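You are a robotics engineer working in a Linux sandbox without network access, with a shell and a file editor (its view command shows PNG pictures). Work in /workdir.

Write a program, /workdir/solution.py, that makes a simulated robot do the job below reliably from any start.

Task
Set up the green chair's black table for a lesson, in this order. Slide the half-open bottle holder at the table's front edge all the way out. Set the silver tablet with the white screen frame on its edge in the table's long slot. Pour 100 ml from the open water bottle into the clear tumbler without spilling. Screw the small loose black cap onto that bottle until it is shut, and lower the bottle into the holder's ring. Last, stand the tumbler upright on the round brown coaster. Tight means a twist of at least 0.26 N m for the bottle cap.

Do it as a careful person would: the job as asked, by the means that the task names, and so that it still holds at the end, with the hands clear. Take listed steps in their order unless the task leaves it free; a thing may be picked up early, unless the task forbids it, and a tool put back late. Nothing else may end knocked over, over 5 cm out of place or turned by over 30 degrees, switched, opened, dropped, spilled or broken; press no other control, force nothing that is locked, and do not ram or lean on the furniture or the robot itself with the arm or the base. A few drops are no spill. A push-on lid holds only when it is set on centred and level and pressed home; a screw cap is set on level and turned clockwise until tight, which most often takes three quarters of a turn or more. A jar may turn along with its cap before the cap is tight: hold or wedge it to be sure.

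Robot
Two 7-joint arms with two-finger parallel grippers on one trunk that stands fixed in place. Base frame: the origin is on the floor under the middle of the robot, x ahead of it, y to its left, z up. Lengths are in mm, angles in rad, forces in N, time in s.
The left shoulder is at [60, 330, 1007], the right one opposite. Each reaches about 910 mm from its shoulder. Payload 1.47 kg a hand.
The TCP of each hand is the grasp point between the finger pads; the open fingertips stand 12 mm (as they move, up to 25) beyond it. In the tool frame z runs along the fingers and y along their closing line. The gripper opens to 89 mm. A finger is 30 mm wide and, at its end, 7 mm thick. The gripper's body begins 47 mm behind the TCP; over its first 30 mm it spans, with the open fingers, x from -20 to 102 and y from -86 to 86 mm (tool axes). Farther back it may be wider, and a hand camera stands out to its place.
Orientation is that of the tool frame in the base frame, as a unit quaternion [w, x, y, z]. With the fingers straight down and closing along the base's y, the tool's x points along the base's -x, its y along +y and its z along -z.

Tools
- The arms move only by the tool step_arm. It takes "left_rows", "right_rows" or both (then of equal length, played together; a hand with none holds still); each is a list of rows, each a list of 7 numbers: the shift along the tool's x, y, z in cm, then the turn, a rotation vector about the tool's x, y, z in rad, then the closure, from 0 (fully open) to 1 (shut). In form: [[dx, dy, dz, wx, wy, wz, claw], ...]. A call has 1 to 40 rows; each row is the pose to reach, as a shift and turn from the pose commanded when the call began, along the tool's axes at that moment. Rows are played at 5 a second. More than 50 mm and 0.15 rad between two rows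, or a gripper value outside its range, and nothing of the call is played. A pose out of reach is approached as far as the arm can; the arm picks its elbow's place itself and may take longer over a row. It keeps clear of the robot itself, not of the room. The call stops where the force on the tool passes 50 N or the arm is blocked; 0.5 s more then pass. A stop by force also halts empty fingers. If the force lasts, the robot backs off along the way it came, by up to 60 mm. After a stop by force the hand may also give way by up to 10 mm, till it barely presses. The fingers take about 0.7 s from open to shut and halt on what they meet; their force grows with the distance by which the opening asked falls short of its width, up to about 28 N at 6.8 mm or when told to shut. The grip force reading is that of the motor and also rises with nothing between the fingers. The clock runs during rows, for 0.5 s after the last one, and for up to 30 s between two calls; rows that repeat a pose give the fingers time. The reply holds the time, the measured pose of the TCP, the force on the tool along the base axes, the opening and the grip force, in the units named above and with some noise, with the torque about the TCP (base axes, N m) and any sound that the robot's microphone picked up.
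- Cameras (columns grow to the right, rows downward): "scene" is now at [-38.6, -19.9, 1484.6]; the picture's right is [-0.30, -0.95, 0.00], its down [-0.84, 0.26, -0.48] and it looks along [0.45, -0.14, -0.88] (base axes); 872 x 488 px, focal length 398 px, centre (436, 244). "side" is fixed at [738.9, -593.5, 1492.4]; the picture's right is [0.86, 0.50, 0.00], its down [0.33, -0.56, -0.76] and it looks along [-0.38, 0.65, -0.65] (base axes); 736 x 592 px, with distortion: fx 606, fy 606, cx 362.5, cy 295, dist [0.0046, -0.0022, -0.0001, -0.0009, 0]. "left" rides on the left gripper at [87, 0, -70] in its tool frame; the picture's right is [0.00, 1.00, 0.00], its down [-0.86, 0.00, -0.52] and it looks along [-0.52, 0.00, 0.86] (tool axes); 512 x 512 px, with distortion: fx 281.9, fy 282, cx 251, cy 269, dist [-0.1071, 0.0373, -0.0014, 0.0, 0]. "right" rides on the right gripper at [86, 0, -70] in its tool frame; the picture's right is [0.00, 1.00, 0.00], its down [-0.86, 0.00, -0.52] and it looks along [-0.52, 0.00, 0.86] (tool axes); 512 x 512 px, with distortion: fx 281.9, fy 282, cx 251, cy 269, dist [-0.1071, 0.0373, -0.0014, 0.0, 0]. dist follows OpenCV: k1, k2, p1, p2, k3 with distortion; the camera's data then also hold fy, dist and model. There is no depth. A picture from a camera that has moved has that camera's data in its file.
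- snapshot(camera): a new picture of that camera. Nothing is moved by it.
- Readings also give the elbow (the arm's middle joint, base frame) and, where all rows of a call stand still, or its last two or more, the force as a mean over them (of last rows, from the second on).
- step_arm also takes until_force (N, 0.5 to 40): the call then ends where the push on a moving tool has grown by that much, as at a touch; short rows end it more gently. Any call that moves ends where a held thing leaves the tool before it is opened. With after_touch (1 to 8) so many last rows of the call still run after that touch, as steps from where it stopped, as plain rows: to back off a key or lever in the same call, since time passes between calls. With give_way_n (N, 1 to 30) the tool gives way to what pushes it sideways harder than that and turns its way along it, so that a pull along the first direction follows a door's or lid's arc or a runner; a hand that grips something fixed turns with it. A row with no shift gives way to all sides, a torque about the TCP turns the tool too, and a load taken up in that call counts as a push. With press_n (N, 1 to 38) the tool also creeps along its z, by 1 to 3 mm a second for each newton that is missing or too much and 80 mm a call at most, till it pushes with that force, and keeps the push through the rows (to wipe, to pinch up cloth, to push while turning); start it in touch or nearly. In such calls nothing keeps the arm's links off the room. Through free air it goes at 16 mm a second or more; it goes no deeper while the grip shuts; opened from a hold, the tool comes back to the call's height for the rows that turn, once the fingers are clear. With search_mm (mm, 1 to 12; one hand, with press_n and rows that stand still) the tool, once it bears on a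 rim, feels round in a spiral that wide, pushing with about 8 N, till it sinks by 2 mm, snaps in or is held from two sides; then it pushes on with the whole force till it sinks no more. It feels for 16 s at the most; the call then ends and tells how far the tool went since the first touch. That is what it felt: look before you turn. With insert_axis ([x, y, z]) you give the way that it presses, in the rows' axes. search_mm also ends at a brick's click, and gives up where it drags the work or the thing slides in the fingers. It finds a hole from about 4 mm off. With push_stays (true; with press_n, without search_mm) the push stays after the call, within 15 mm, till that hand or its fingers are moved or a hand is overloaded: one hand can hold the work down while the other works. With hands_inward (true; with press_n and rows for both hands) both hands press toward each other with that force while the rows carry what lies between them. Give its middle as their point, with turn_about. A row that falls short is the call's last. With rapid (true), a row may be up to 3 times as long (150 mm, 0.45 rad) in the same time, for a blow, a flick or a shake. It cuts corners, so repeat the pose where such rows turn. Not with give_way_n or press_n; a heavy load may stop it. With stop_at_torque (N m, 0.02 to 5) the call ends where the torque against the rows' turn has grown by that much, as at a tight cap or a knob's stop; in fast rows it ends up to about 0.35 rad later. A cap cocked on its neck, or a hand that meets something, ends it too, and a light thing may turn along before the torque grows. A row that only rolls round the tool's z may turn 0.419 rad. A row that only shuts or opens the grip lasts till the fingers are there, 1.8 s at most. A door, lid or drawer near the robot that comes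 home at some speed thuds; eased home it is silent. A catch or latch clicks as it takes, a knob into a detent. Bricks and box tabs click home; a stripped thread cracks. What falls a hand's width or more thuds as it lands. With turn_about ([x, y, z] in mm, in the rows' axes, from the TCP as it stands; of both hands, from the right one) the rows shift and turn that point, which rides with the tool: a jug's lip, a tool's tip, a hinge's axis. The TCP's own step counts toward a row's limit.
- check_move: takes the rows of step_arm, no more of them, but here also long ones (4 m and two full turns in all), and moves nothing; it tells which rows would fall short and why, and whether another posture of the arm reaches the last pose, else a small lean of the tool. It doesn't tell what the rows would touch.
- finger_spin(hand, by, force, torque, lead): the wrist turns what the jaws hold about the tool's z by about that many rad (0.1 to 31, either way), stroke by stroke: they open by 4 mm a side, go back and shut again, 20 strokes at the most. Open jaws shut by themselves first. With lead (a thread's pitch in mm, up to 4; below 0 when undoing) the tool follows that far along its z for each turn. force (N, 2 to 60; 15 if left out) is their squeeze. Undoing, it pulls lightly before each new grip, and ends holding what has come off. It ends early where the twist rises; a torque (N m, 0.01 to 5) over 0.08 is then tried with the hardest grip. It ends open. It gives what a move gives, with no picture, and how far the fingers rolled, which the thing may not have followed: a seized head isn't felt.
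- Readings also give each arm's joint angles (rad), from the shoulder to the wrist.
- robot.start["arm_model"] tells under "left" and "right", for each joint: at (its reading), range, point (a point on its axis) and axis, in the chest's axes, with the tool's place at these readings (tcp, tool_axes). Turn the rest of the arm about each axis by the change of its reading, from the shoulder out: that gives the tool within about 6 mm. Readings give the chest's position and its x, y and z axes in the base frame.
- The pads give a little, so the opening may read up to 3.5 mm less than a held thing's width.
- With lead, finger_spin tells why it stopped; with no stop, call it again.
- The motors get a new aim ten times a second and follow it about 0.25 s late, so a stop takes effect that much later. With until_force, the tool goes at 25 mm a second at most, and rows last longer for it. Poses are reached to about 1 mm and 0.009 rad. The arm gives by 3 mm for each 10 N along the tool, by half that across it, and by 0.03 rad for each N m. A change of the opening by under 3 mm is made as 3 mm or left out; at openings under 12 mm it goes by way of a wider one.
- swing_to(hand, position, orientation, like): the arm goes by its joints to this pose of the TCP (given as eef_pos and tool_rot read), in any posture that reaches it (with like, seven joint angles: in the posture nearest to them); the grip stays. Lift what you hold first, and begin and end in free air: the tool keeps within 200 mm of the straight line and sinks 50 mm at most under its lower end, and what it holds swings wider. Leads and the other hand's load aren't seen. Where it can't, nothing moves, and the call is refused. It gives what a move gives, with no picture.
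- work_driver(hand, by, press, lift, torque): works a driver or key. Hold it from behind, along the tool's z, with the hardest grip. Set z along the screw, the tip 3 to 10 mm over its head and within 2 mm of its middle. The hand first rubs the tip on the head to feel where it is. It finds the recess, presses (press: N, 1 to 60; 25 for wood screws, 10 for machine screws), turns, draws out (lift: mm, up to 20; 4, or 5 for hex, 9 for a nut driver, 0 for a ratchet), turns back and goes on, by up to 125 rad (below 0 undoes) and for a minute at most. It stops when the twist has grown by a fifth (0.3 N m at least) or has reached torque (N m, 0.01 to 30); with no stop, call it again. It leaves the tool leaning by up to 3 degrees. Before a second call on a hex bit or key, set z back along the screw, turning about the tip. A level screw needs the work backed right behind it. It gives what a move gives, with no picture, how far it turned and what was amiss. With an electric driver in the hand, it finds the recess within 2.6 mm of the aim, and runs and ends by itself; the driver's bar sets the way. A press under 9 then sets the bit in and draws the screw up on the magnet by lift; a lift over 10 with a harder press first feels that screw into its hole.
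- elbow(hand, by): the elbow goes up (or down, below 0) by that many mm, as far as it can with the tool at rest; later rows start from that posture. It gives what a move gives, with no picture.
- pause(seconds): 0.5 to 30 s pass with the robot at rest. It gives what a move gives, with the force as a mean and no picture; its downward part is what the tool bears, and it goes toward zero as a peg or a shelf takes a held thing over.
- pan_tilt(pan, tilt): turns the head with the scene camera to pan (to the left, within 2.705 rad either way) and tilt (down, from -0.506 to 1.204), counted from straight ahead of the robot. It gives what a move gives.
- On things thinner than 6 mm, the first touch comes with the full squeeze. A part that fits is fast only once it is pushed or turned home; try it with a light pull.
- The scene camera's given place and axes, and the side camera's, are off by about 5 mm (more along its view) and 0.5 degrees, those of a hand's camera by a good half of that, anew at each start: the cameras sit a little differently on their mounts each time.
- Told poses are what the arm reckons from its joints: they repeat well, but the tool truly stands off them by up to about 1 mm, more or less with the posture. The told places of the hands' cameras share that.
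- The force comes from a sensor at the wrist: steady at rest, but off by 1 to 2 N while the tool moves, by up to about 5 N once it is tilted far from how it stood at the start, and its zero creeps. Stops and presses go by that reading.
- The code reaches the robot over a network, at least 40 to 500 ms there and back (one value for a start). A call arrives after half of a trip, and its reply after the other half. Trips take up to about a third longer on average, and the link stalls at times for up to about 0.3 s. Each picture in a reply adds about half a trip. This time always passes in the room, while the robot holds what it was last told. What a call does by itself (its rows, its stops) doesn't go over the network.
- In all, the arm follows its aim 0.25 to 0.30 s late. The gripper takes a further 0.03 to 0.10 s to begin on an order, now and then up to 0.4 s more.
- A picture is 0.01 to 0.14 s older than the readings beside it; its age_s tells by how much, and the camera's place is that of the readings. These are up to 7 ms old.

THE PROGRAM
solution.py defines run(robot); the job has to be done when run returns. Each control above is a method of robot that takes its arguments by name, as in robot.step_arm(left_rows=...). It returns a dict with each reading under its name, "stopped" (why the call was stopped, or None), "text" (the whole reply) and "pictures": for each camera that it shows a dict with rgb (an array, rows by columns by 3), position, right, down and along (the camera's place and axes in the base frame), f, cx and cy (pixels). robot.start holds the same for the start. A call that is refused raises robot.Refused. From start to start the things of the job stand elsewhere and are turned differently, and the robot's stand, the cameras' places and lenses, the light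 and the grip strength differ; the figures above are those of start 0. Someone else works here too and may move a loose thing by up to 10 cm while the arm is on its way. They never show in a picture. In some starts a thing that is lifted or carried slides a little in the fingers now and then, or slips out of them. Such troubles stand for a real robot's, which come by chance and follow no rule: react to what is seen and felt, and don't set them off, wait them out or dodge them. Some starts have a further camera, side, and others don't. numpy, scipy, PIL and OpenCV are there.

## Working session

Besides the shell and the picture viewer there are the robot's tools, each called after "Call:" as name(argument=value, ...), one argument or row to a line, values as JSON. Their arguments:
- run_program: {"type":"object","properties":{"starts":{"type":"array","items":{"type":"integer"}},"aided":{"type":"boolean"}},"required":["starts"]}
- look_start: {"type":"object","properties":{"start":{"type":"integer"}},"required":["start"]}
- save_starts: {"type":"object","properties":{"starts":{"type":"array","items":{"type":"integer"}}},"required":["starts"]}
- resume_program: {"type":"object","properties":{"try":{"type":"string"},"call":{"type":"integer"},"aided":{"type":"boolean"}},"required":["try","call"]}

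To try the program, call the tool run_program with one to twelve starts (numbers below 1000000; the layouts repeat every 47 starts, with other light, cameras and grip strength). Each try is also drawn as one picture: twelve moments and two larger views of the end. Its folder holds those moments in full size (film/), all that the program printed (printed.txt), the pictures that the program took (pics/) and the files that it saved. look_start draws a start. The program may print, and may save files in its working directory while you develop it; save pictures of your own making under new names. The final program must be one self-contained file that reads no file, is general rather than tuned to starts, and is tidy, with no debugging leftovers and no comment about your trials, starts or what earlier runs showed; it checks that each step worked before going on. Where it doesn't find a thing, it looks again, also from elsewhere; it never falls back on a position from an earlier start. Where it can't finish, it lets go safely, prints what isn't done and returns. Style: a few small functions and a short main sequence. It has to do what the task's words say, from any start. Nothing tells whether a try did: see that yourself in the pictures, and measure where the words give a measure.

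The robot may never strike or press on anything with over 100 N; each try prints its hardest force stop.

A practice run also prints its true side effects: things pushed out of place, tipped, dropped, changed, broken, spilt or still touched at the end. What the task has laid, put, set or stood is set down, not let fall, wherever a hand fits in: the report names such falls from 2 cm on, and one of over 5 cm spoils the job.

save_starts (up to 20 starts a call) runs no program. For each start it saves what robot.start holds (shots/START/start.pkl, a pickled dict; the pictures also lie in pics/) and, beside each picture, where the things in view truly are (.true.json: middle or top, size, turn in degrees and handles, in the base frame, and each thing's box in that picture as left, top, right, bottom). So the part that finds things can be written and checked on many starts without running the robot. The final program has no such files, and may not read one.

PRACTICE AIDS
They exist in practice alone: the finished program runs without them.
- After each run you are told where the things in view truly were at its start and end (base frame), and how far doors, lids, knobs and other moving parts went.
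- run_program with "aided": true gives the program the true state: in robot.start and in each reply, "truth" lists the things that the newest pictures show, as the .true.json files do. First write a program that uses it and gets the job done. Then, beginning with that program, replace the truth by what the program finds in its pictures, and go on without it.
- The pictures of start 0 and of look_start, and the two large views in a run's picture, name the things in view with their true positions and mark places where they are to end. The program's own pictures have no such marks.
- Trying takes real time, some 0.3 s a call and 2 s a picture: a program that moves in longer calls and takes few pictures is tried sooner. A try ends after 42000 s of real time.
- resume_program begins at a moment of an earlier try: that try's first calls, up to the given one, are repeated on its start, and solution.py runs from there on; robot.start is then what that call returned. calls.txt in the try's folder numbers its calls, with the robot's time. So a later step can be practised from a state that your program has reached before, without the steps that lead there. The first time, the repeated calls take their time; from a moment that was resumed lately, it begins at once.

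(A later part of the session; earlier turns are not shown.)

```bash
cd /workdir && cat src/a_geometry.py src/b_vision.py; cat build.py; cat anom.py
```

```text
"""Sets up the chair's table for a lesson: holder out, tablet in its slot, 100 ml poured, bottle shut and
stowed, tumbler on its coaster.

Lengths are in mm and angles in degrees. A place is (x, y, turn) in the base frame; a pose is (position, axes).
The table's own frame lies in the middle of its slot, with x away from the robot and y along the slot.
"""
import itertools

import cv2
import numpy as np
from scipy.optimize import least_squares
from scipy.spatial import KDTree
from scipy.spatial.transform import Rotation

UP = np.array([0., 0., 1.])
TOP = 770.  # height of the table top
HIGH = TOP + 290  # an empty hand travels freely at this height
RIGHT_EDGE, SLOT_DEPTH = -209.4, 13
RING_Y, RING_OUT, RING_DEPTH = 250., -75., 60  # the holder's ring in the table's frame
TABLET_WIDTH, TABLET_LENGTH = 137.6, 212.8
BOTTLE_HEIGHT, SHUT_HEIGHT, MOUTH_RADIUS = 174, 178, 13
TUMBLER_HEIGHT = 92
WALL_HEIGHTS = np.arange(-10, 70, .25)  # the tumbler's inside
WALL_RADII = 31 + .06 * WALL_HEIGHTS
GRIP_HEIGHT, CAP_GRIP = 60, 26  # the TCP's height over the underside of the bottle and of the cap
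BOTTLE_SQUEEZE = 59  # the opening to ask for on the bottle's thin wall, which a full grip would crack
TIPS = 24  # how far the shut fingertips stand beyond the TCP
PORTION, LARGEST_DOSE = 100., 12.  # ml
FADE, YIELD = .65, 4.  # a dose is that share of the one before it, plus so many ml for each degree more of tilt
TWIST = .38  # N m


class Failure(Exception):
    """A step did not work out as it should."""


def require(condition, complaint):
    if not condition:
        raise Failure(complaint)


# ---------------------------------------------------------------- geometry

def turn(vector):
    return cv2.Rodrigues(np.radians(np.asarray(vector, float)))[0]


def turn_of(axes):
    return np.degrees(Rotation.from_matrix(axes).as_rotvec())


def yaw(angle):
    return turn(UP * angle)


def heading(azimuth):
    return yaw(azimuth)[:, 0]


def spot(place, z):
    return np.array([place[0], place[1], z], float)


def apart(place, other):
    return np.hypot(place[0] - other[0], place[1] - other[1])


def hand_axes(azimuth, pitch, roll=0):
    """The fingers point along the azimuth, that far below level. At roll 0 the camera is on top."""
    return yaw(azimuth) @ turn([0, pitch, 0]) @ np.array([[0., 0, 1], [0, -1, 0], [1, 0, 0]]) @ yaw(roll)


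def between(first, last, fractions=np.linspace(0, 1, 9)):
    swing = turn_of(first[1].T @ last[1])
    return [(first[0] + (last[0] - first[0]) * part, first[1] @ turn(swing * part)) for part in fractions]


def distance(first, last):
    """How far apart two poses are, with a degree of turn counted as 5.5 mm."""
    return max(np.linalg.norm(last[0] - first[0]), 5.5 * np.linalg.norm(turn_of(first[1].T @ last[1])))


def cloud(poses, points):
    """Where points that ride with the tool are at all these poses."""
    return np.vstack([position + points @ axes.T for position, axes in poses])


def outline(half_x, half_y, corner, z, centre=(0, 0), spacing=3.):
    """Points and outward normals along a level rectangle with round corners."""
    angle = np.linspace(0, 2 * np.pi, 4 * int(corner / spacing * 1.6 + 1), endpoint=False)
    angle += angle[1] / 2
    inner = np.array([half_x, half_y]) - corner
    normals = [np.c_[np.cos(angle), np.sin(angle)]]
    points = [np.sign(normals[0]) * inner + corner * normals[0]]
    for normal in np.array([[1., 0], [-1, 0], [0, 1], [0, -1]]):
        length = abs(normal[::-1]) @ inner
        along = np.arange(spacing / 2 - length, length, spacing)[:, None] * normal[::-1]
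        points.append(normal * [half_x, half_y] + along)
        normals.append(normal + 0 * along)
    points, normals = np.vstack(points) + centre, np.vstack(normals)
    return np.c_[points, np.full(len(points), z)], np.c_[normals, np.zeros(len(points))]


def circle(radius, z, spacing=1.):
    return outline(radius, radius, radius, z, spacing=spacing)


def placed(shape, place):
    """An outline at a place, which may go on with a rise and two tilts."""
    rise, *tilts = place[3:] if len(place) > 3 else (0, 0, 0)
    axes = yaw(place[2]) @ turn([*tilts, 0])
    return (shape[0] - TOP * UP) @ axes.T + spot(place, TOP + rise), shape[1] @ axes.T


def hand_points(opening):
    """Points that fill the hand, in the tool frame: fingers, links, body, plug, camera and wrist."""
    half = opening / 2
    boxes = [((-15, 15), (half, half + 12), (-30, 20)), ((-15, 15), (half, half + 42), (-80, -45)),
             ((-24, 24), (0, 62), (-75, -47)), ((-30, 30), (0, 65), (-110, -75)), ((-37, 37), (0, 65), (-150, -110)),
             ((-55, -35), (0, 20), (-120, -82)), ((37, 112), (0, 22), (-98, -66)), ((-42, 42), (0, 42), (-290, -150))]
    points = np.array([point for box in boxes for point in itertools.product(*(np.linspace(*side, 4) for side in box))])
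    return np.vstack([points, points * [1, -1, 1]])


SHAPES = {
    'table': [outline(202.1, 274.8, 28.4, TOP, (174.7, 65.4), 6), outline(7.3, 169, 3, TOP, spacing=4)],
    'tablet': [outline(61, 96.5, 1, TOP + 9.8), outline(TABLET_WIDTH / 2, TABLET_LENGTH / 2, 8, TOP + 9.8)],
    'ring': [circle(38, TOP - 8)],
    'bottle': [circle(17.3, TOP + 158), circle(14, TOP + 158), circle(MOUTH_RADIUS, TOP + 173)],
    'shut bottle': [circle(16.2, TOP + SHUT_HEIGHT)],
    'tumbler': [circle(38.7, TOP + 91)],
    'cap': [circle(16.2, TOP + 15)],
    'coaster': [circle(50.7, TOP + 5.5)]}
BRIGHT_OUTSIDE = {'table': (1, 1), 'tablet': (1, -1)}  # for each outline, the side that is the brighter one
BULK = {'bottle': [(35, 115), (28, 135), (19, SHUT_HEIGHT)], 'tumbler': [(40, TUMBLER_HEIGHT)],
        'cap': [(17, 16)], 'coaster': [(51, 6)]}  # upright cylinders: radius, height
BULK['shut bottle'] = BULK['bottle']


# ---------------------------------------------------------------- vision

class View:
    """A picture, with its camera's place and focal length corrected by the errors of the mount."""

    def __init__(self, camera, picture, mount):
        self.camera, self.picture = camera, picture
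        self.grey = cv2.GaussianBlur(picture['rgb'].astype(np.float32).mean(2), (0, 0), .7)
        self.correct(mount)

    def correct(self, mount):
        told = self.picture
        axes = np.c_[told['right'], told['down'], told['along']]
        self.position, self.axes = told['position'] + axes @ mount[:3], axes @ turn(mount[3:6])
        self.focal = np.array([told['f'], told.get('fy', told['f'])]) * (1 + mount[6] / 100)
        self.bloom = mount[7]

    def project(self, points):
        local = (points - self.position) @ self.axes
        depth = np.maximum(local[..., 2], 1e-3)
        x, y = np.clip(local[..., 0] / depth, -2, 2), np.clip(local[..., 1] / depth, -2, 2)
        k1, k2, p1, p2, k3 = self.picture.get('dist', np.zeros(5))
        r2 = x * x + y * y
        gain = 1 + r2 * (k1 + r2 * (k2 + r2 * k3))
        bent = np.stack([x * gain + 2 * p1 * x * y + p2 * (r2 + 2 * x * x),
                         y * gain + 2 * p2 * x * y + p1 * (r2 + 2 * y * y)], -1)
        return bent * self.focal + [self.picture['cx'], self.picture['cy']]

    def read(self, pixels):
        return cv2.remap(self.grey, pixels.astype(np.float32), None, cv2.INTER_CUBIC, borderValue=np.nan)

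    def edges(self, points, normals, sign, reach):
        """The strongest step in brightness across an outline near each of its points: found, where, which way."""
        pixels = self.project(points)
        along = self.project(points + np.cross(UP, normals)) - pixels
        across = np.c_[-along[:, 1], along[:, 0]] / (np.linalg.norm(along, axis=1)[:, None] + 1e-9)
        across *= np.sign(((self.project(points + normals) - pixels) * across).sum(1))[:, None]
        offsets = np.arange(-reach - 1, reach + 1.01, .25)
        profile = self.read(pixels[:, None] + offsets[:, None] * across[:, None])
        step = np.nan_to_num(sign * (profile[:, 6:] - profile[:, :-6]))
        best = step.argmax(1)
        near = abs(np.arange(step.shape[1]) - best[:, None]) < 7
        weight = np.maximum(step - .6 * step.max(1, keepdims=True), 0) * near
        shift = weight @ offsets[3:-3] / (weight.sum(1) + 1e-9)
        found = (step.max(1) > 6) & (best > 0) & (best < step.shape[1] - 1) & ~np.isnan(profile).any(1)
        return found, pixels + shift[:, None] * across, across


def match(view, shape, centre, span, cell, turns):
    """How well the picture's edges run along a level outline, for each turn and each place on a grid."""
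    size = int(np.linalg.norm(shape[0][:, :2], axis=1).max() / cell) + 3
    steps = int(span / cell)
    offsets = np.arange(-steps - size, steps + size + 1) * cell
    x, y = np.meshgrid(centre[0] + offsets, centre[1] + offsets, indexing='ij')
    flat = view.read(view.project(np.dstack([x, y, 0 * x + shape[0][0, 2]])))
    gx, gy = np.gradient(cv2.GaussianBlur(flat, (0, 0), .6))
    power = gx * gx + gy * gy
    if not np.isnan(power).all():
        power += 3 * np.nanmedian(power) + .1
    fields = [np.nan_to_num(field / power) for field in (gx * gx - gy * gy, 2 * gx * gy)]
    scores = np.zeros((len(turns), 2 * steps + 1, 2 * steps + 1))
    for score, angle in zip(scores, turns):
        points, normals = placed(shape, (0, 0, angle))
        nx, ny = normals.T[:2]
        for field, weights in zip(fields, (nx * nx - ny * ny, 2 * nx * ny)):
            template = np.zeros((2 * size + 1, 2 * size + 1), np.float32)
            np.add.at(template, tuple(np.round(points[:, :2] / cell).astype(int).T + size), weights / len(weights))
            score += cv2.matchTemplate(field, template, cv2.TM_CCORR)
    return scores


def search(views, shapes, centre, span, cell, turns=(0,)):
    """The place at which the outlines fit the views best, and how well they fit there, from 0 to 1."""
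    scores = np.mean([match(view, shape, centre, span, cell, turns) for view in views for shape in shapes], 0)
    which, *peak = np.unravel_index(scores.argmax(), scores.shape)
    plane = cv2.GaussianBlur(scores[which], (0, 0), 1)
    grid = np.indices(plane.shape)
    weight = np.maximum(plane - .8 * plane[tuple(peak)], 1e-9) * (np.hypot(grid[0] - peak[0], grid[1] - peak[1]) < 3.5)
    middle = (grid * weight).sum((1, 2)) / weight.sum()
    return np.r_[centre[:2] + (middle - len(plane) // 2) * cell, turns[which]], scores.max()


def refine(views, places, mounts=()):
    """Moves the table or the tablet, and the cameras' mounts if given, until the outlines lie on the edges seen."""
    loose = {'table': [50, 50, 20, .01, .01, .01], 'tablet': [50, 50, 20, .5, .3, 1]}
    start = np.concatenate([np.r_[place[:3], 0, 0, 0] for place in places.values()] + [mounts[name] for name in mounts])
    spread = np.concatenate([loose[name] for name in places] + [[3, 3, 3, .3, .3, .3, .7, .3]] * len(mounts))

    def unpack(state):
        count = 6 * len(places)
        return dict(zip(places, state[:count].reshape(-1, 6))), dict(zip(mounts, state[count:].reshape(-1, 8)))

    def outlines(state):
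        new_places, new_mounts = unpack(state)
        for view in views:
            if mounts:
                view.correct(new_mounts[view.camera])
            for name, place in new_places.items():
                for shape, sign in zip(SHAPES[name], BRIGHT_OUTSIDE[name]):
                    points, normals = placed(shape, place)
                    if shape is SHAPES['table'][0]:  # a side that faces the camera shows its lower edge
                        points[((view.position - points) * normals).sum(1) > 0, 2] -= 16.6
                    yield view, points, normals, sign

    def errors(state):
        misses = np.concatenate([((view.project(points) - pixels) * across).sum(1)[found] + sign * view.bloom
                                 for (view, points, _, sign), (found, pixels, across) in zip(outlines(state), seen)])
        damped = np.sign(misses) * reach / 5 * np.sqrt(np.log1p((5 * misses / reach) ** 2))
        return np.r_[damped, .7 * (state - start) / spread]

    state = start
    for reach in (8, 4, 2, 1.5):
        seen = [view.edges(points, normals, sign, reach) for view, points, normals, sign in outlines(state)]
        state = least_squares(errors, state, x_scale='jac', max_nfev=5).x
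    return unpack(state)


def near_wall(view, tumbler):
    """The brightness of the tumbler's inner wall on the camera's side, by height and by angle."""
    towards = view.position - spot(tumbler, 0)
    angles = np.arctan2(towards[1], towards[0]) + np.radians(np.linspace(-55, 55, 56))
    x, y = (tumbler[axis] + np.outer(WALL_RADII, part(angles)) for axis, part in enumerate((np.cos, np.sin)))
    wall = np.dstack([x, y, TOP + WALL_HEIGHTS[:, None] + 0 * angles])
    return np.nan_to_num(view.read(view.project(wall)))


def water_in(gain, least, most):
    """The ml in the tumbler, from the band by which its wall has grown lighter; None if no level is clear within
    the bounds. The band's upper edge may look a little slanted."""
    steps, heights, radii = gain[8:] - gain[:-8], WALL_HEIGHTS[4:-4], WALL_RADII[4:-4]
    rows, columns = np.indices(steps.shape)
    shears = (np.round(slant * (columns - columns.mean())).astype(int) for slant in (0, -.3, .3))
    profiles = [np.median(steps[np.clip(rows + shear, 0, len(steps) - 1), columns], 1) for shear in shears]
    floor = np.argmax(profiles[0] * (heights < 18))
    if profiles[0][floor] < 4:
        return 0.
    volumes = np.cumsum(np.pi * radii ** 2 * np.gradient(heights) / 1000)
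    volumes -= volumes[floor]
    drop = -np.min(profiles, 0) * (volumes > max(least, 18)) * (volumes < most)
    return volumes[drop.argmax()] if drop.max() > max(3.5, .24 * profiles[0][floor]) else None


# build.py final | dev [key=value ...]   (state=runs/X/stateN.pkl resumes; last=N; once=1; after=file)
import sys,glob,pickle,os
src=''.join(open(f).read() for f in sorted(glob.glob('/workdir/src/*.py')))
open('/workdir/prog.py','w').write(src)
if sys.argv[1]=='dev':
    cfg={k:(int(v) if v.isdigit() else os.path.abspath(v)) for k,v in (a.split('=') for a in sys.argv[2:])}
    if 'state' in cfg and 'n' not in cfg: cfg['n']=pickle.load(open(cfg['state'],'rb'))['n']; print('resume at call',cfg['n'])
    src+=open('/workdir/dev_tail.py').read().replace('__CFG__',repr(cfg))
open('/workdir/solution.py','w').write(src); compile(src,'s','exec')
# compact anomalies of a run: python anom.py RUN
import sys,glob,re
for d in sorted(glob.glob(f'runs/{sys.argv[1]}_*')):
    try: L=open(d+'/log.txt').read().split('\n')
    except OSError: print(d,'no log'); continue
    o=[]; w=[]
    for i,l in enumerate(L):
        m=re.match(r'  TRUE #(\d+) (.*) moved (\[.*?\])',l)
        if m:
            nxt=next((x for x in L[i:] if x.startswith('#')),''); who=nxt.split()[2] if nxt else ''
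            same=nxt.startswith('#'+m[1]+' ')
            if not same or not re.match(r'lift|check_aloft|carry|tip|lower_into|seat_cap|stand_tablet|set_|tighten|serve|push_tablet/move',who) or m[2]=='coaster':
                if not(m[2]=='water bottle' and 'step 3' in ''.join(L[:i]) and 'watch_tumbler' in ''.join(L[:i]) and 'step 4' not in ''.join(L[:i])): o.append(f'#{m[1]} {m[2]} {m[3]} {who}')
        elif l.startswith('PRINT') and 'holds about' not in l and 'poured' not in l: o.append(l[6:110])
        elif 'REFUSED' in l: o.append(l[:60])
        elif ' NO ' in l: o.append(' '.join(l.split()[:8]))
        elif l.startswith('  water'): w.append(l.split()[1])
        elif 'Traceback' in l: o.append('TRACEBACK')
        elif 'err [' in l:
            e=[float(x) for x in l.split('err [')[1].split(']')[0].split()]
            if max(map(abs,e))>4.5 and 'ring' not in l: o.append(f'err {l.split()[1]} {e}')
        if 'fingers rolled' in l: w.append('roll'+re.search(r'rolled: ([-\d.]+)',l)[1][:4]+('' if 'torque asked' in l else '!'))
    print(d.split('_')[1],' '.join(w),'|',re.sub(' +',' ','; '.join(dict.fromkeys(o)))[:int(sys.argv[2]) if len(sys.argv)>2 else 600])
```

```bash
cd /workdir && cat dev_tail.py && python build.py dev last=2 && tail -3 solution.py
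```

```text
# ================= DEV ONLY =================
import pickle, json, traceback, time, sys
np.set_printoptions(suppress=True, linewidth=200, precision=1)
CFG = __CFG__
def log(*a):
    with open('log.txt', 'a') as f: print(*a, file=f)
NM = {'shut bottle': 'water bottle', 'bottle': 'water bottle', 'cap': 'bottle cap', 'tumbler': 'tumbler', 'coaster': 'coaster', 'tablet': 'tablet', 'table': 'green chair tablet slot', 'ring': 'green chair bottle holder ring'}
class Spy:
    def __init__(s, robot):
        s.r = robot; s.Refused = robot.Refused; s.start = dict(robot.start); s.n = CFG.get('n', 0); s.T = {}; s.pics = []; s.calls = []
        if 'arm_model' not in s.start:
            s.start.update(robot.pause(seconds=.5)); s.n += 1
            s.start['arm_model'] = pickle.load(open(CFG['state'], 'rb'))['model']
    def __getattr__(s, name):
        def f(**kw):
            t0 = time.time()
            try: r = getattr(s.r, name)(**kw)
            except s.Refused as e: log(f'#{s.n} REFUSED {name}', str(e)[:200]); s.n += 1; raise
            s.n += 1; s.calls.append(dict(n=s.n, name=name, kw=kw, t0=t0, t1=time.time(), cpu=time.process_time(), **{k: v for k, v in r.items() if k not in ('pictures', 'truth', 'arm_model')}))
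            for t in r.get('truth', []):
                o = s.T.get(t['name']); s.T[t['name']] = t; c = lambda t: np.array(t.get('centre', t.get('top')), float)
                if o and 'chair' not in t['name'] and 'button' not in t['name'] and np.linalg.norm(c(t) - c(o)) > 8: log(f"  TRUE #{s.n} {t['name']} moved", c(t) - c(o), 'to', c(t))
            if name == 'snapshot':
                s.pics.append((s.n, kw['camera'], dict(s.T))); return r
            h = kw.get('hand') or ('left' if 'left_rows' in kw else 'right'); who = sys._getframe(2).f_code.co_name; fr = sys._getframe(2)
            while fr.f_code.co_name in ('follow', 'call'): fr = fr.f_back
            if fr.f_code.co_name in ('tip', 'settled_level') and not r['stopped']: return r
            o = {k: v for k, v in kw.items() if k in ('until_force', 'press_n', 'search_mm', 'by')}
            extra = [l for l in r['text'].split('\n') if not l.startswith(('left_', 'right_', 'chest', 'head', 'time', 'stopped', 'truth'))] if 'search_mm' in kw or name == 'finger_spin' else ''
            log(f"#{s.n} {r['time']:.0f}s {fr.f_back.f_code.co_name}/{fr.f_code.co_name} {h[0]}", r[h + '_eef_pos'], 'F', r[h + '_ft_force'], 'w', r[h + '_width'], 'q' + str(np.array(r[h + '_joint angles'])).replace('  ', ' ').replace('. ', ' '), o or '', extra, (r['stopped'] or '').split('the force on the tool changed by as much')[0][:170])
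            return r
        return f
_rec = Scene.recognise
_search = search
def search(*a, **k):
    r = _search(*a, **k); search.scores.append(r[1])
    who = sys._getframe(1).f_code.co_name
    if who in ('serve_tumbler',) or who == 'tumbler_wall' and r[1] < .45 or who == 'check_tablet_stands' and r[1] > .45: log('  search', who, r[0], round(r[1], 2))
    return r
def recognise(s, name, views, centre, span, least):
    search.scores = []; ok = _rec(s, name, views, centre, span, least); t = s.robot.T.get(NM[name]); e = ''
    if t and ok: e = s.places[name][:2] - np.array(t.get('centre', t.get('top')))[:2]
    log(f'  see {name} {"".join(v.camera[0] for v in views)} span {span} score {search.scores[0]:.2f}/{least:.2f} {"ok" if ok else "NO"}', s.places.get(name), 'err', e, *(() if ok and len(e) and abs(e).max() < 5 else ('true', t and t.get('centre', t.get('top'))))); return ok
search.scores = []
Scene.recognise = recognise
_water = water_in
def water_in(gain, *a):
    v = _water(gain, *a); st = np.median(gain[8:] - gain[:-8], 1); L = {**sys._getframe(2).f_locals, **sys._getframe(1).f_locals}
    if v != 0 or a[1]: log(f"  water {v and round(v, 1)} at {L.get('angle', 0):.1f} steps {st[:108].max():.0f}@{WALL_HEIGHTS[4 + st[:108].argmax()]:.0f} {st[100:].min():.0f} #{L['scene'].robot.n} bounds {a[0]:.0f} {a[1]:.0f} free {_water(gain, 0, 300)}")
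    return v
_choose = Scene.choose
def choose(s, arm, options, *a):
    t = time.time(); r = _choose(s, arm, options, *a); i = [k for k, o in enumerate(options) if o[1] is r[0]][0]
    log(f'  choose {sys._getframe(1).f_code.co_name} option {i}/{len(options)} gap {options[i][0]:.0f} ({time.time() - t:.1f}s)'); return r
Scene.choose = choose
def print(*a, file=None, _p=print):
    if file: _p(*a, file=file)
    else:
        _p(*a); log('PRINT', *a); e = sys.exc_info()[1]
        if e is not None and not isinstance(e, Failure): log(traceback.format_exc())
def run(robot):
    spy = Spy(robot); scene = Scene(spy); first = 0
    if 'before' in CFG: exec(open(CFG['before']).read(), globals())
    if 'state' in CFG:
        st = pickle.load(open(CFG['state'], 'rb')); first = st['index']; scene.__dict__.update(st['scene'])
        for h in ('left', 'right'): getattr(scene, h).__dict__.update(st[h]); getattr(scene, h).note(spy.start)
    try:
        for index, (title, step) in enumerate(STEPS):
            if index < first or index > CFG.get('last', 9) or CFG.get('skip'): continue
            log(f'== step {index} {title} at call {spy.n}')
            pickle.dump(dict(index=index, n=spy.n, model=spy.start['arm_model'], scene={k: v for k, v in scene.__dict__.items() if k not in ('robot', 'left', 'right')},
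                             **{h: {k: v for k, v in getattr(scene, h).__dict__.items() if k != 'robot'} for h in ('left', 'right')}), open(f'state{index}.pkl', 'wb'))
            if CFG.get('once'):
                step(scene)
            elif not attempt(scene, title, step): print('Not done', title); break
        print('poured', round(scene.poured))
        if 'after' in CFG: exec(open(CFG['after']).read(), dict(globals(), scene=scene, spy=spy))
    except Exception:
        log(traceback.format_exc()); print('EXC', traceback.format_exc().split('\n')[-2])
    pickle.dump(dict(pics=spy.pics, mounts=scene.mounts, calls=spy.calls), open('pics.pkl', 'wb'))
    except Exception:
        log(traceback.format_exc()); print('EXC', traceback.format_exc().split('\n')[-2])
    pickle.dump(dict(pics=spy.pics, mounts=scene.mounts, calls=spy.calls), open('pics.pkl', 'wb'))
```

Call:
run_program(
  starts=[337,339,345,350],
  aided=true,
)

```text
start 337: the program ran to its end; ended at 183 s after 96 calls; force stops 0; side effects: none; picture: runs/045_start337/film.png
truly, at the start (base frame, mm): green chair bottle holder middle [351.0, 114.0, 759.0], slid to 60.0 (shut 0.0, open 102.0); tablet middle [502.0, -220.0, 775.0], turned -180.0 degrees; green chair tablet slot top [364.0, -135.0, 757.0], turned -89.0 degrees; water bottle middle [559.0, -10.0, 857.0], turned -1.0 degrees; tumbler middle [435.0, 75.0, 816.0], turned -71.0 degrees; green chair bottle holder ring top [326.0, 113.0, 710.0], turned -89.0 degrees; coaster middle [639.0, -235.0, 773.0], turned 13.0 degrees; bottle cap middle [520.0, 100.0, 777.0], turned -90.0 degrees; green chair holder stirrup middle [344.0, 114.0, 724.0], turned to -37.1 degrees (shut -90.0, open 0.0); green chair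 table middle [548.0, -71.0, 761.0], turned to -0.0 degrees (shut 0.0, open 268.0)
truly, at the end (base frame, mm): green chair bottle holder middle [309.0, 112.0, 759.0], slid to 102.0 (shut 0.0, open 102.0); tablet middle [367.0, -179.0, 826.0], turned -12.0 degrees; green chair tablet slot top [365.0, -136.0, 757.0], turned -88.0 degrees; water bottle middle [559.0, -11.0, 857.0], turned -1.0 degrees; tumbler middle [435.0, 74.0, 816.0], turned -71.0 degrees; green chair bottle holder ring top [284.0, 111.0, 710.0], turned -88.0 degrees; coaster middle [640.0, -236.0, 773.0], turned 13.0 degrees; silver tablet volume up button middle [367.0, -235.0, 894.0], slid to -0.0 (shut 0.0, open 0.0); silver tablet volume down button middle [366.0, -213.0, 894.0], slid to -0.0 (shut 0.0, open 0.0); silver tablet power button middle [365.0, -101.0, 894.0], slid to -0.0 (shut 0.0, open 0.0); bottle cap middle [520.0, 99.0, 777.0], turned -90.0 degrees; green chair table middle [548.0, -72.0, 761.0], turned to -0.0 degrees (shut 0.0, open 268.0); green chair table bracket middle [647.0, 107.0, 741.0], turned to 0.1 degrees (shut 0.0, open -100.0); green chair holder stirrup middle [284.0, 111.0, 718.0], turned to -0.0 degrees (shut -90.0, open 0.0)
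truly, parts that move: green chair bottle holder slides from 0 (shut) to 102 (open) mm: 60 at the start, 60 to 102 on the way, 102 at the end; green chair holder stirrup turns from -90 (shut) to 0 (open) degrees: -37.1 at the start, -37.1 to 0 on the way, -0 at the end; green chair table turns from 0 (shut) to 268 (open) degrees: -0 at the start, -0 to -0 on the way, -0 at the end; green chair table bracket turns from 0 (shut) to -100 (open) degrees: 0 at the start, 0 to 0.1 on the way, 0.1 at the end; silver tablet power button slides from 0 (shut) to 0 (open) mm: -0 at the start, -0 to -0 on the way, -0 at the end; silver tablet volume up button slides from 0 (shut) to 0 (open) mm: -0 at the start, -0 to -0 on the way, -0 at the end; silver tablet volume down button slides from 0 (shut) to 0 (open) mm: -0 at the start, -0 to -0 on the way, -0 at the end
poured 0

start 339: the program ran to its end; ended at 173 s after 95 calls; force stops 0; side effects: none; picture: runs/045_start339/film.png
truly, at the start (base frame, mm): green chair bottle holder middle [301.0, 164.0, 759.0], slid to 60.0 (shut 0.0, open 102.0); tablet middle [450.0, -170.0, 775.0], turned -179.0 degrees; green chair tablet slot top [314.0, -85.0, 757.0], turned -89.0 degrees; water bottle middle [480.0, 44.0, 857.0], turned 168.0 degrees; tumbler middle [640.0, 3.0, 816.0], turned 93.0 degrees; green chair bottle holder ring top [276.0, 164.0, 710.0], turned -89.0 degrees; coaster middle [574.0, -151.0, 773.0], turned 73.0 degrees; bottle cap middle [470.0, 150.0, 777.0], turned -90.0 degrees; green chair table middle [498.0, -21.0, 761.0], turned to -0.0 degrees (shut 0.0, open 268.0); green chair holder stirrup middle [294.0, 164.0, 724.0], turned to -37.1 degrees (shut -90.0, open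 0.0)
truly, at the end (base frame, mm): green chair bottle holder middle [259.0, 163.0, 759.0], slid to 102.0 (shut 0.0, open 102.0); tablet middle [318.0, -128.0, 826.0], turned -11.0 degrees; green chair tablet slot top [314.0, -85.0, 757.0], turned -89.0 degrees; water bottle middle [480.0, 44.0, 857.0], turned 168.0 degrees; tumbler middle [640.0, 3.0, 816.0], turned 93.0 degrees; green chair bottle holder ring top [234.0, 162.0, 710.0], turned -89.0 degrees; coaster middle [574.0, -151.0, 773.0], turned 73.0 degrees; silver tablet volume up button middle [317.0, -184.0, 894.0], slid to -0.0 (shut 0.0, open 0.0); silver tablet volume down button middle [317.0, -162.0, 894.0], slid to -0.0 (shut 0.0, open 0.0); silver tablet power button middle [315.0, -50.0, 894.0], slid to -0.0 (shut 0.0, open 0.0); bottle cap middle [470.0, 150.0, 777.0], turned -90.0 degrees; green chair table middle [498.0, -21.0, 761.0], turned to -0.0 degrees (shut 0.0, open 268.0); green chair holder stirrup middle [234.0, 162.0, 718.0], turned to -0.0 degrees (shut -90.0, open 0.0)
truly, parts that move: green chair bottle holder slides from 0 (shut) to 102 (open) mm: 60 at the start, 60 to 102 on the way, 102 at the end; green chair table turns from 0 (shut) to 268 (open) degrees: -0 at the start, -0 to -0 on the way, -0 at the end; green chair holder stirrup turns from -90 (shut) to 0 (open) degrees: -37.1 at the start, -37.1 to 0 on the way, -0 at the end; green chair table bracket turns from 0 (shut) to -100 (open) degrees: 0 at the start, 0 to 0 on the way, 0 at the end; silver tablet power button slides from 0 (shut) to 0 (open) mm: -0 at the start, -0 to -0 on the way, -0 at the end; silver tablet volume up button slides from 0 (shut) to 0 (open) mm: -0 at the start, -0 to -0 on the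 way, -0 at the end; silver tablet volume down button slides from 0 (shut) to 0 (open) mm: -0 at the start, -0 to -0 on the way, -0 at the end
poured 0

start 345: the program ran to its end; ended at 146 s after 95 calls; force stops 0; side effects: none; picture: runs/045_start345/film.png
truly, at the start (base frame, mm): green chair bottle holder middle [301.0, 214.0, 759.0], slid to 60.0 (shut 0.0, open 102.0); tablet middle [449.0, -119.0, 776.0], turned -179.0 degrees; green chair tablet slot top [315.0, -35.0, 757.0], turned -89.0 degrees; water bottle middle [485.0, 66.0, 857.0], turned -165.0 degrees; tumbler middle [582.0, 69.0, 816.0], turned 0.0 degrees; green chair bottle holder ring top [276.0, 213.0, 710.0], turned -89.0 degrees; coaster middle [560.0, -108.0, 773.0], turned -39.0 degrees; green chair table middle [498.0, 29.0, 761.0], turned to -0.0 degrees (shut 0.0, open 268.0); bottle cap middle [470.0, 200.0, 777.0], turned -90.0 degrees; green chair holder stirrup middle [294.0, 214.0, 724.0], turned to -37.1 degrees (shut -90.0, open 0.0)
truly, at the end (base frame, mm): green chair bottle holder middle [259.0, 213.0, 759.0], slid to 102.0 (shut 0.0, open 102.0); tablet middle [317.0, -79.0, 826.0], turned -11.0 degrees; green chair tablet slot top [315.0, -35.0, 757.0], turned -89.0 degrees; water bottle middle [485.0, 66.0, 857.0], turned -165.0 degrees; tumbler middle [582.0, 69.0, 816.0], turned 0.0 degrees; green chair bottle holder ring top [234.0, 212.0, 710.0], turned -89.0 degrees; coaster middle [560.0, -144.0, 773.0], turned -29.0 degrees; silver tablet volume up button middle [317.0, -135.0, 894.0], slid to -0.0 (shut 0.0, open 0.0); silver tablet volume down button middle [317.0, -113.0, 894.0], slid to -0.0 (shut 0.0, open 0.0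); silver tablet power button middle [314.0, -1.0, 894.0], slid to -0.0 (shut 0.0, open 0.0); bottle cap middle [470.0, 200.0, 777.0], turned -90.0 degrees; green chair table middle [498.0, 29.0, 761.0], turned to -0.0 degrees (shut 0.0, open 268.0); green chair holder stirrup middle [234.0, 212.0, 718.0], turned to -0.0 degrees (shut -90.0, open 0.0)
truly, parts that move: green chair bottle holder slides from 0 (shut) to 102 (open) mm: 60 at the start, 60 to 102 on the way, 102 at the end; green chair table turns from 0 (shut) to 268 (open) degrees: -0 at the start, -0 to -0 on the way, -0 at the end; green chair holder stirrup turns from -90 (shut) to 0 (open) degrees: -37.1 at the start, -37.1 to 0 on the way, -0 at the end; green chair table bracket turns from 0 (shut) to -100 (open) degrees: 0 at the start, 0 to 0 on the way, 0 at the end; silver tablet power button slides from 0 (shut) to 0 (open) mm: -0 at the start, -0 to -0 on the way, -0 at the end; silver tablet volume up button slides from 0 (shut) to 0 (open) mm: -0 at the start, -0 to -0 on the way, -0 at the end; silver tablet volume down button slides from 0 (shut) to 0 (open) mm: -0 at the start, -0 to -0 on the way, -0 at the end
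poured 0

start 350: the program ran to its end; ended at 171 s after 95 calls; force stops 0; side effects: none; picture: runs/045_start350/film.png
truly, at the start (base frame, mm): green chair bottle holder middle [401.0, 114.0, 759.0], slid to 60.0 (shut 0.0, open 102.0); tablet middle [552.0, -220.0, 775.0], turned -180.0 degrees; green chair tablet slot top [415.0, -135.0, 757.0], turned -89.0 degrees; water bottle middle [605.0, -8.0, 857.0], turned 100.0 degrees; tumbler middle [720.0, 164.0, 816.0], turned -50.0 degrees; green chair bottle holder ring top [376.0, 113.0, 710.0], turned -89.0 degrees; coaster middle [691.0, -133.0, 773.0], turned 168.0 degrees; green chair holder stirrup middle [394.0, 114.0, 724.0], turned to -37.1 degrees (shut -90.0, open 0.0); bottle cap middle [570.0, 100.0, 777.0], turned -90.0 degrees
truly, at the end (base frame, mm): green chair bottle holder middle [359.0, 113.0, 759.0], slid to 102.0 (shut 0.0, open 102.0); tablet middle [417.0, -180.0, 826.0], turned -14.0 degrees; green chair tablet slot top [415.0, -135.0, 757.0], turned -89.0 degrees; water bottle middle [605.0, -8.0, 857.0], turned 100.0 degrees; tumbler middle [720.0, 164.0, 816.0], turned -50.0 degrees; green chair bottle holder ring top [334.0, 112.0, 710.0], turned -89.0 degrees; coaster middle [691.0, -133.0, 773.0], turned 169.0 degrees; silver tablet volume up button middle [416.0, -236.0, 894.0], slid to -0.0 (shut 0.0, open 0.0); silver tablet volume down button middle [416.0, -214.0, 894.0], slid to -0.0 (shut 0.0, open 0.0); bottle cap middle [570.0, 100.0, 777.0], turned -90.0 degrees; green chair table middle [598.0, -71.0, 761.0], turned to -0.0 degrees (shut 0.0, open 268.0); green chair holder stirrup middle [334.0, 112.0, 718.0], turned to -0.0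 degrees (shut -90.0, open 0.0); green chair table bracket middle [697.0, 107.0, 741.0], turned to 0.0 degrees (shut 0.0, open -100.0)
truly, parts that move: green chair bottle holder slides from 0 (shut) to 102 (open) mm: 60 at the start, 60 to 102 on the way, 102 at the end; green chair holder stirrup turns from -90 (shut) to 0 (open) degrees: -37.1 at the start, -37.1 to 0 on the way, -0 at the end; green chair table turns from 0 (shut) to 268 (open) degrees: -0 at the start, -0 to -0 on the way, -0 at the end; green chair table bracket turns from 0 (shut) to -100 (open) degrees: 0 at the start, 0 to 0 on the way, 0 at the end; silver tablet volume up button slides from 0 (shut) to 0 (open) mm: -0 at the start, -0 to -0 on the way, -0 at the end; silver tablet volume down button slides from 0 (shut) to 0 (open) mm: -0 at the start, -0 to -0 on the way, -0 at the end
poured 0
```

```bash
cd /workdir && python anom.py 045 400; grep -h "steady_table\|push_tablet" runs/045_start337/log.txt | cut -c1-130 | head -24
```

```text
start337  | err table [-3.9, 4.8]
start339  | 
start345  | #59 coaster [ 0. -36. 0.] push_tablet/move
start350  | 
  choose steady_table option 5/24 gap 17 (0.1s)
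#42 84s steady_table/grip l [385.4, 176.2, 1059.9] F [0.1, 0.3, 0.4] w 0.0 q[-0.5 -0.6 0.7 2.2 0.4 1.4 1.5]   
#43 88s steady_table/move l [386.0, 176.5, 808.9] F [0.0, 0.0, 0.5] w 0.0 q[-0.7 -0.1 1.1 2.6 0.2 0.6 1.7]   
#44 90s steady_table/feel l [386.4, 176.1, 794.2] F [0.0, -0.2, 0.9] w 0.0 q[-0.7 -0  1.2 2.6 0.1 0.5 1.8] {'until_force': 3}  sto
  choose push_tablet option 0/28 gap 15 (0.1s)
#46 95s push_tablet/grip r [499.6, -93.6, 1060.1] F [-0.1, 0.2, -0.1] w 69.6 q[ 0.4 0.1 0.1 1.7 -0  1.4 2 ]   
#56 109s push_tablet/feel r [500.0, -93.9, 788.9] F [0.5, 0.0, 0.6] w 69.6 q[ 0.4 0.4 0.1 2.1 -0.1 0.6 2.1] {'until_force': 3}  st
#57 111s push_tablet/move r [499.7, -94.2, 791.4] F [0.2, -0.3, -0.1] w 69.6 q[ 0.4 0.4 0.1 2.1 -0.1 0.6 2.1]   
#58 112s overhang_tablet/push_tablet l [386.5, 176.2, 794.2] F [-3.9, 2.6, 9.3] w 0.0 q[-0.7 -0  1.2 2.6 0.1 0.5 1.8]   
#59 116s push_tablet/move r [501.4, -177.5, 792.0] F [-0.3, 0.9, -0.1] w 70.0 q[ 0.3 0.3 0.1 2.3 -0  0.6 1.9]   
```

```bash
cd /workdir && python build.py final && awk 'length>120' solution.py | wc -l && wc -l solution.py && grep -n "open(\|pickle\|truth\|DEV" solution.py; python -m pyflakes solution.py 2>&1 | head; cp solution.py final_046.py
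```

```text
0
1217 solution.py
python3.13: No module named pyflakes
```

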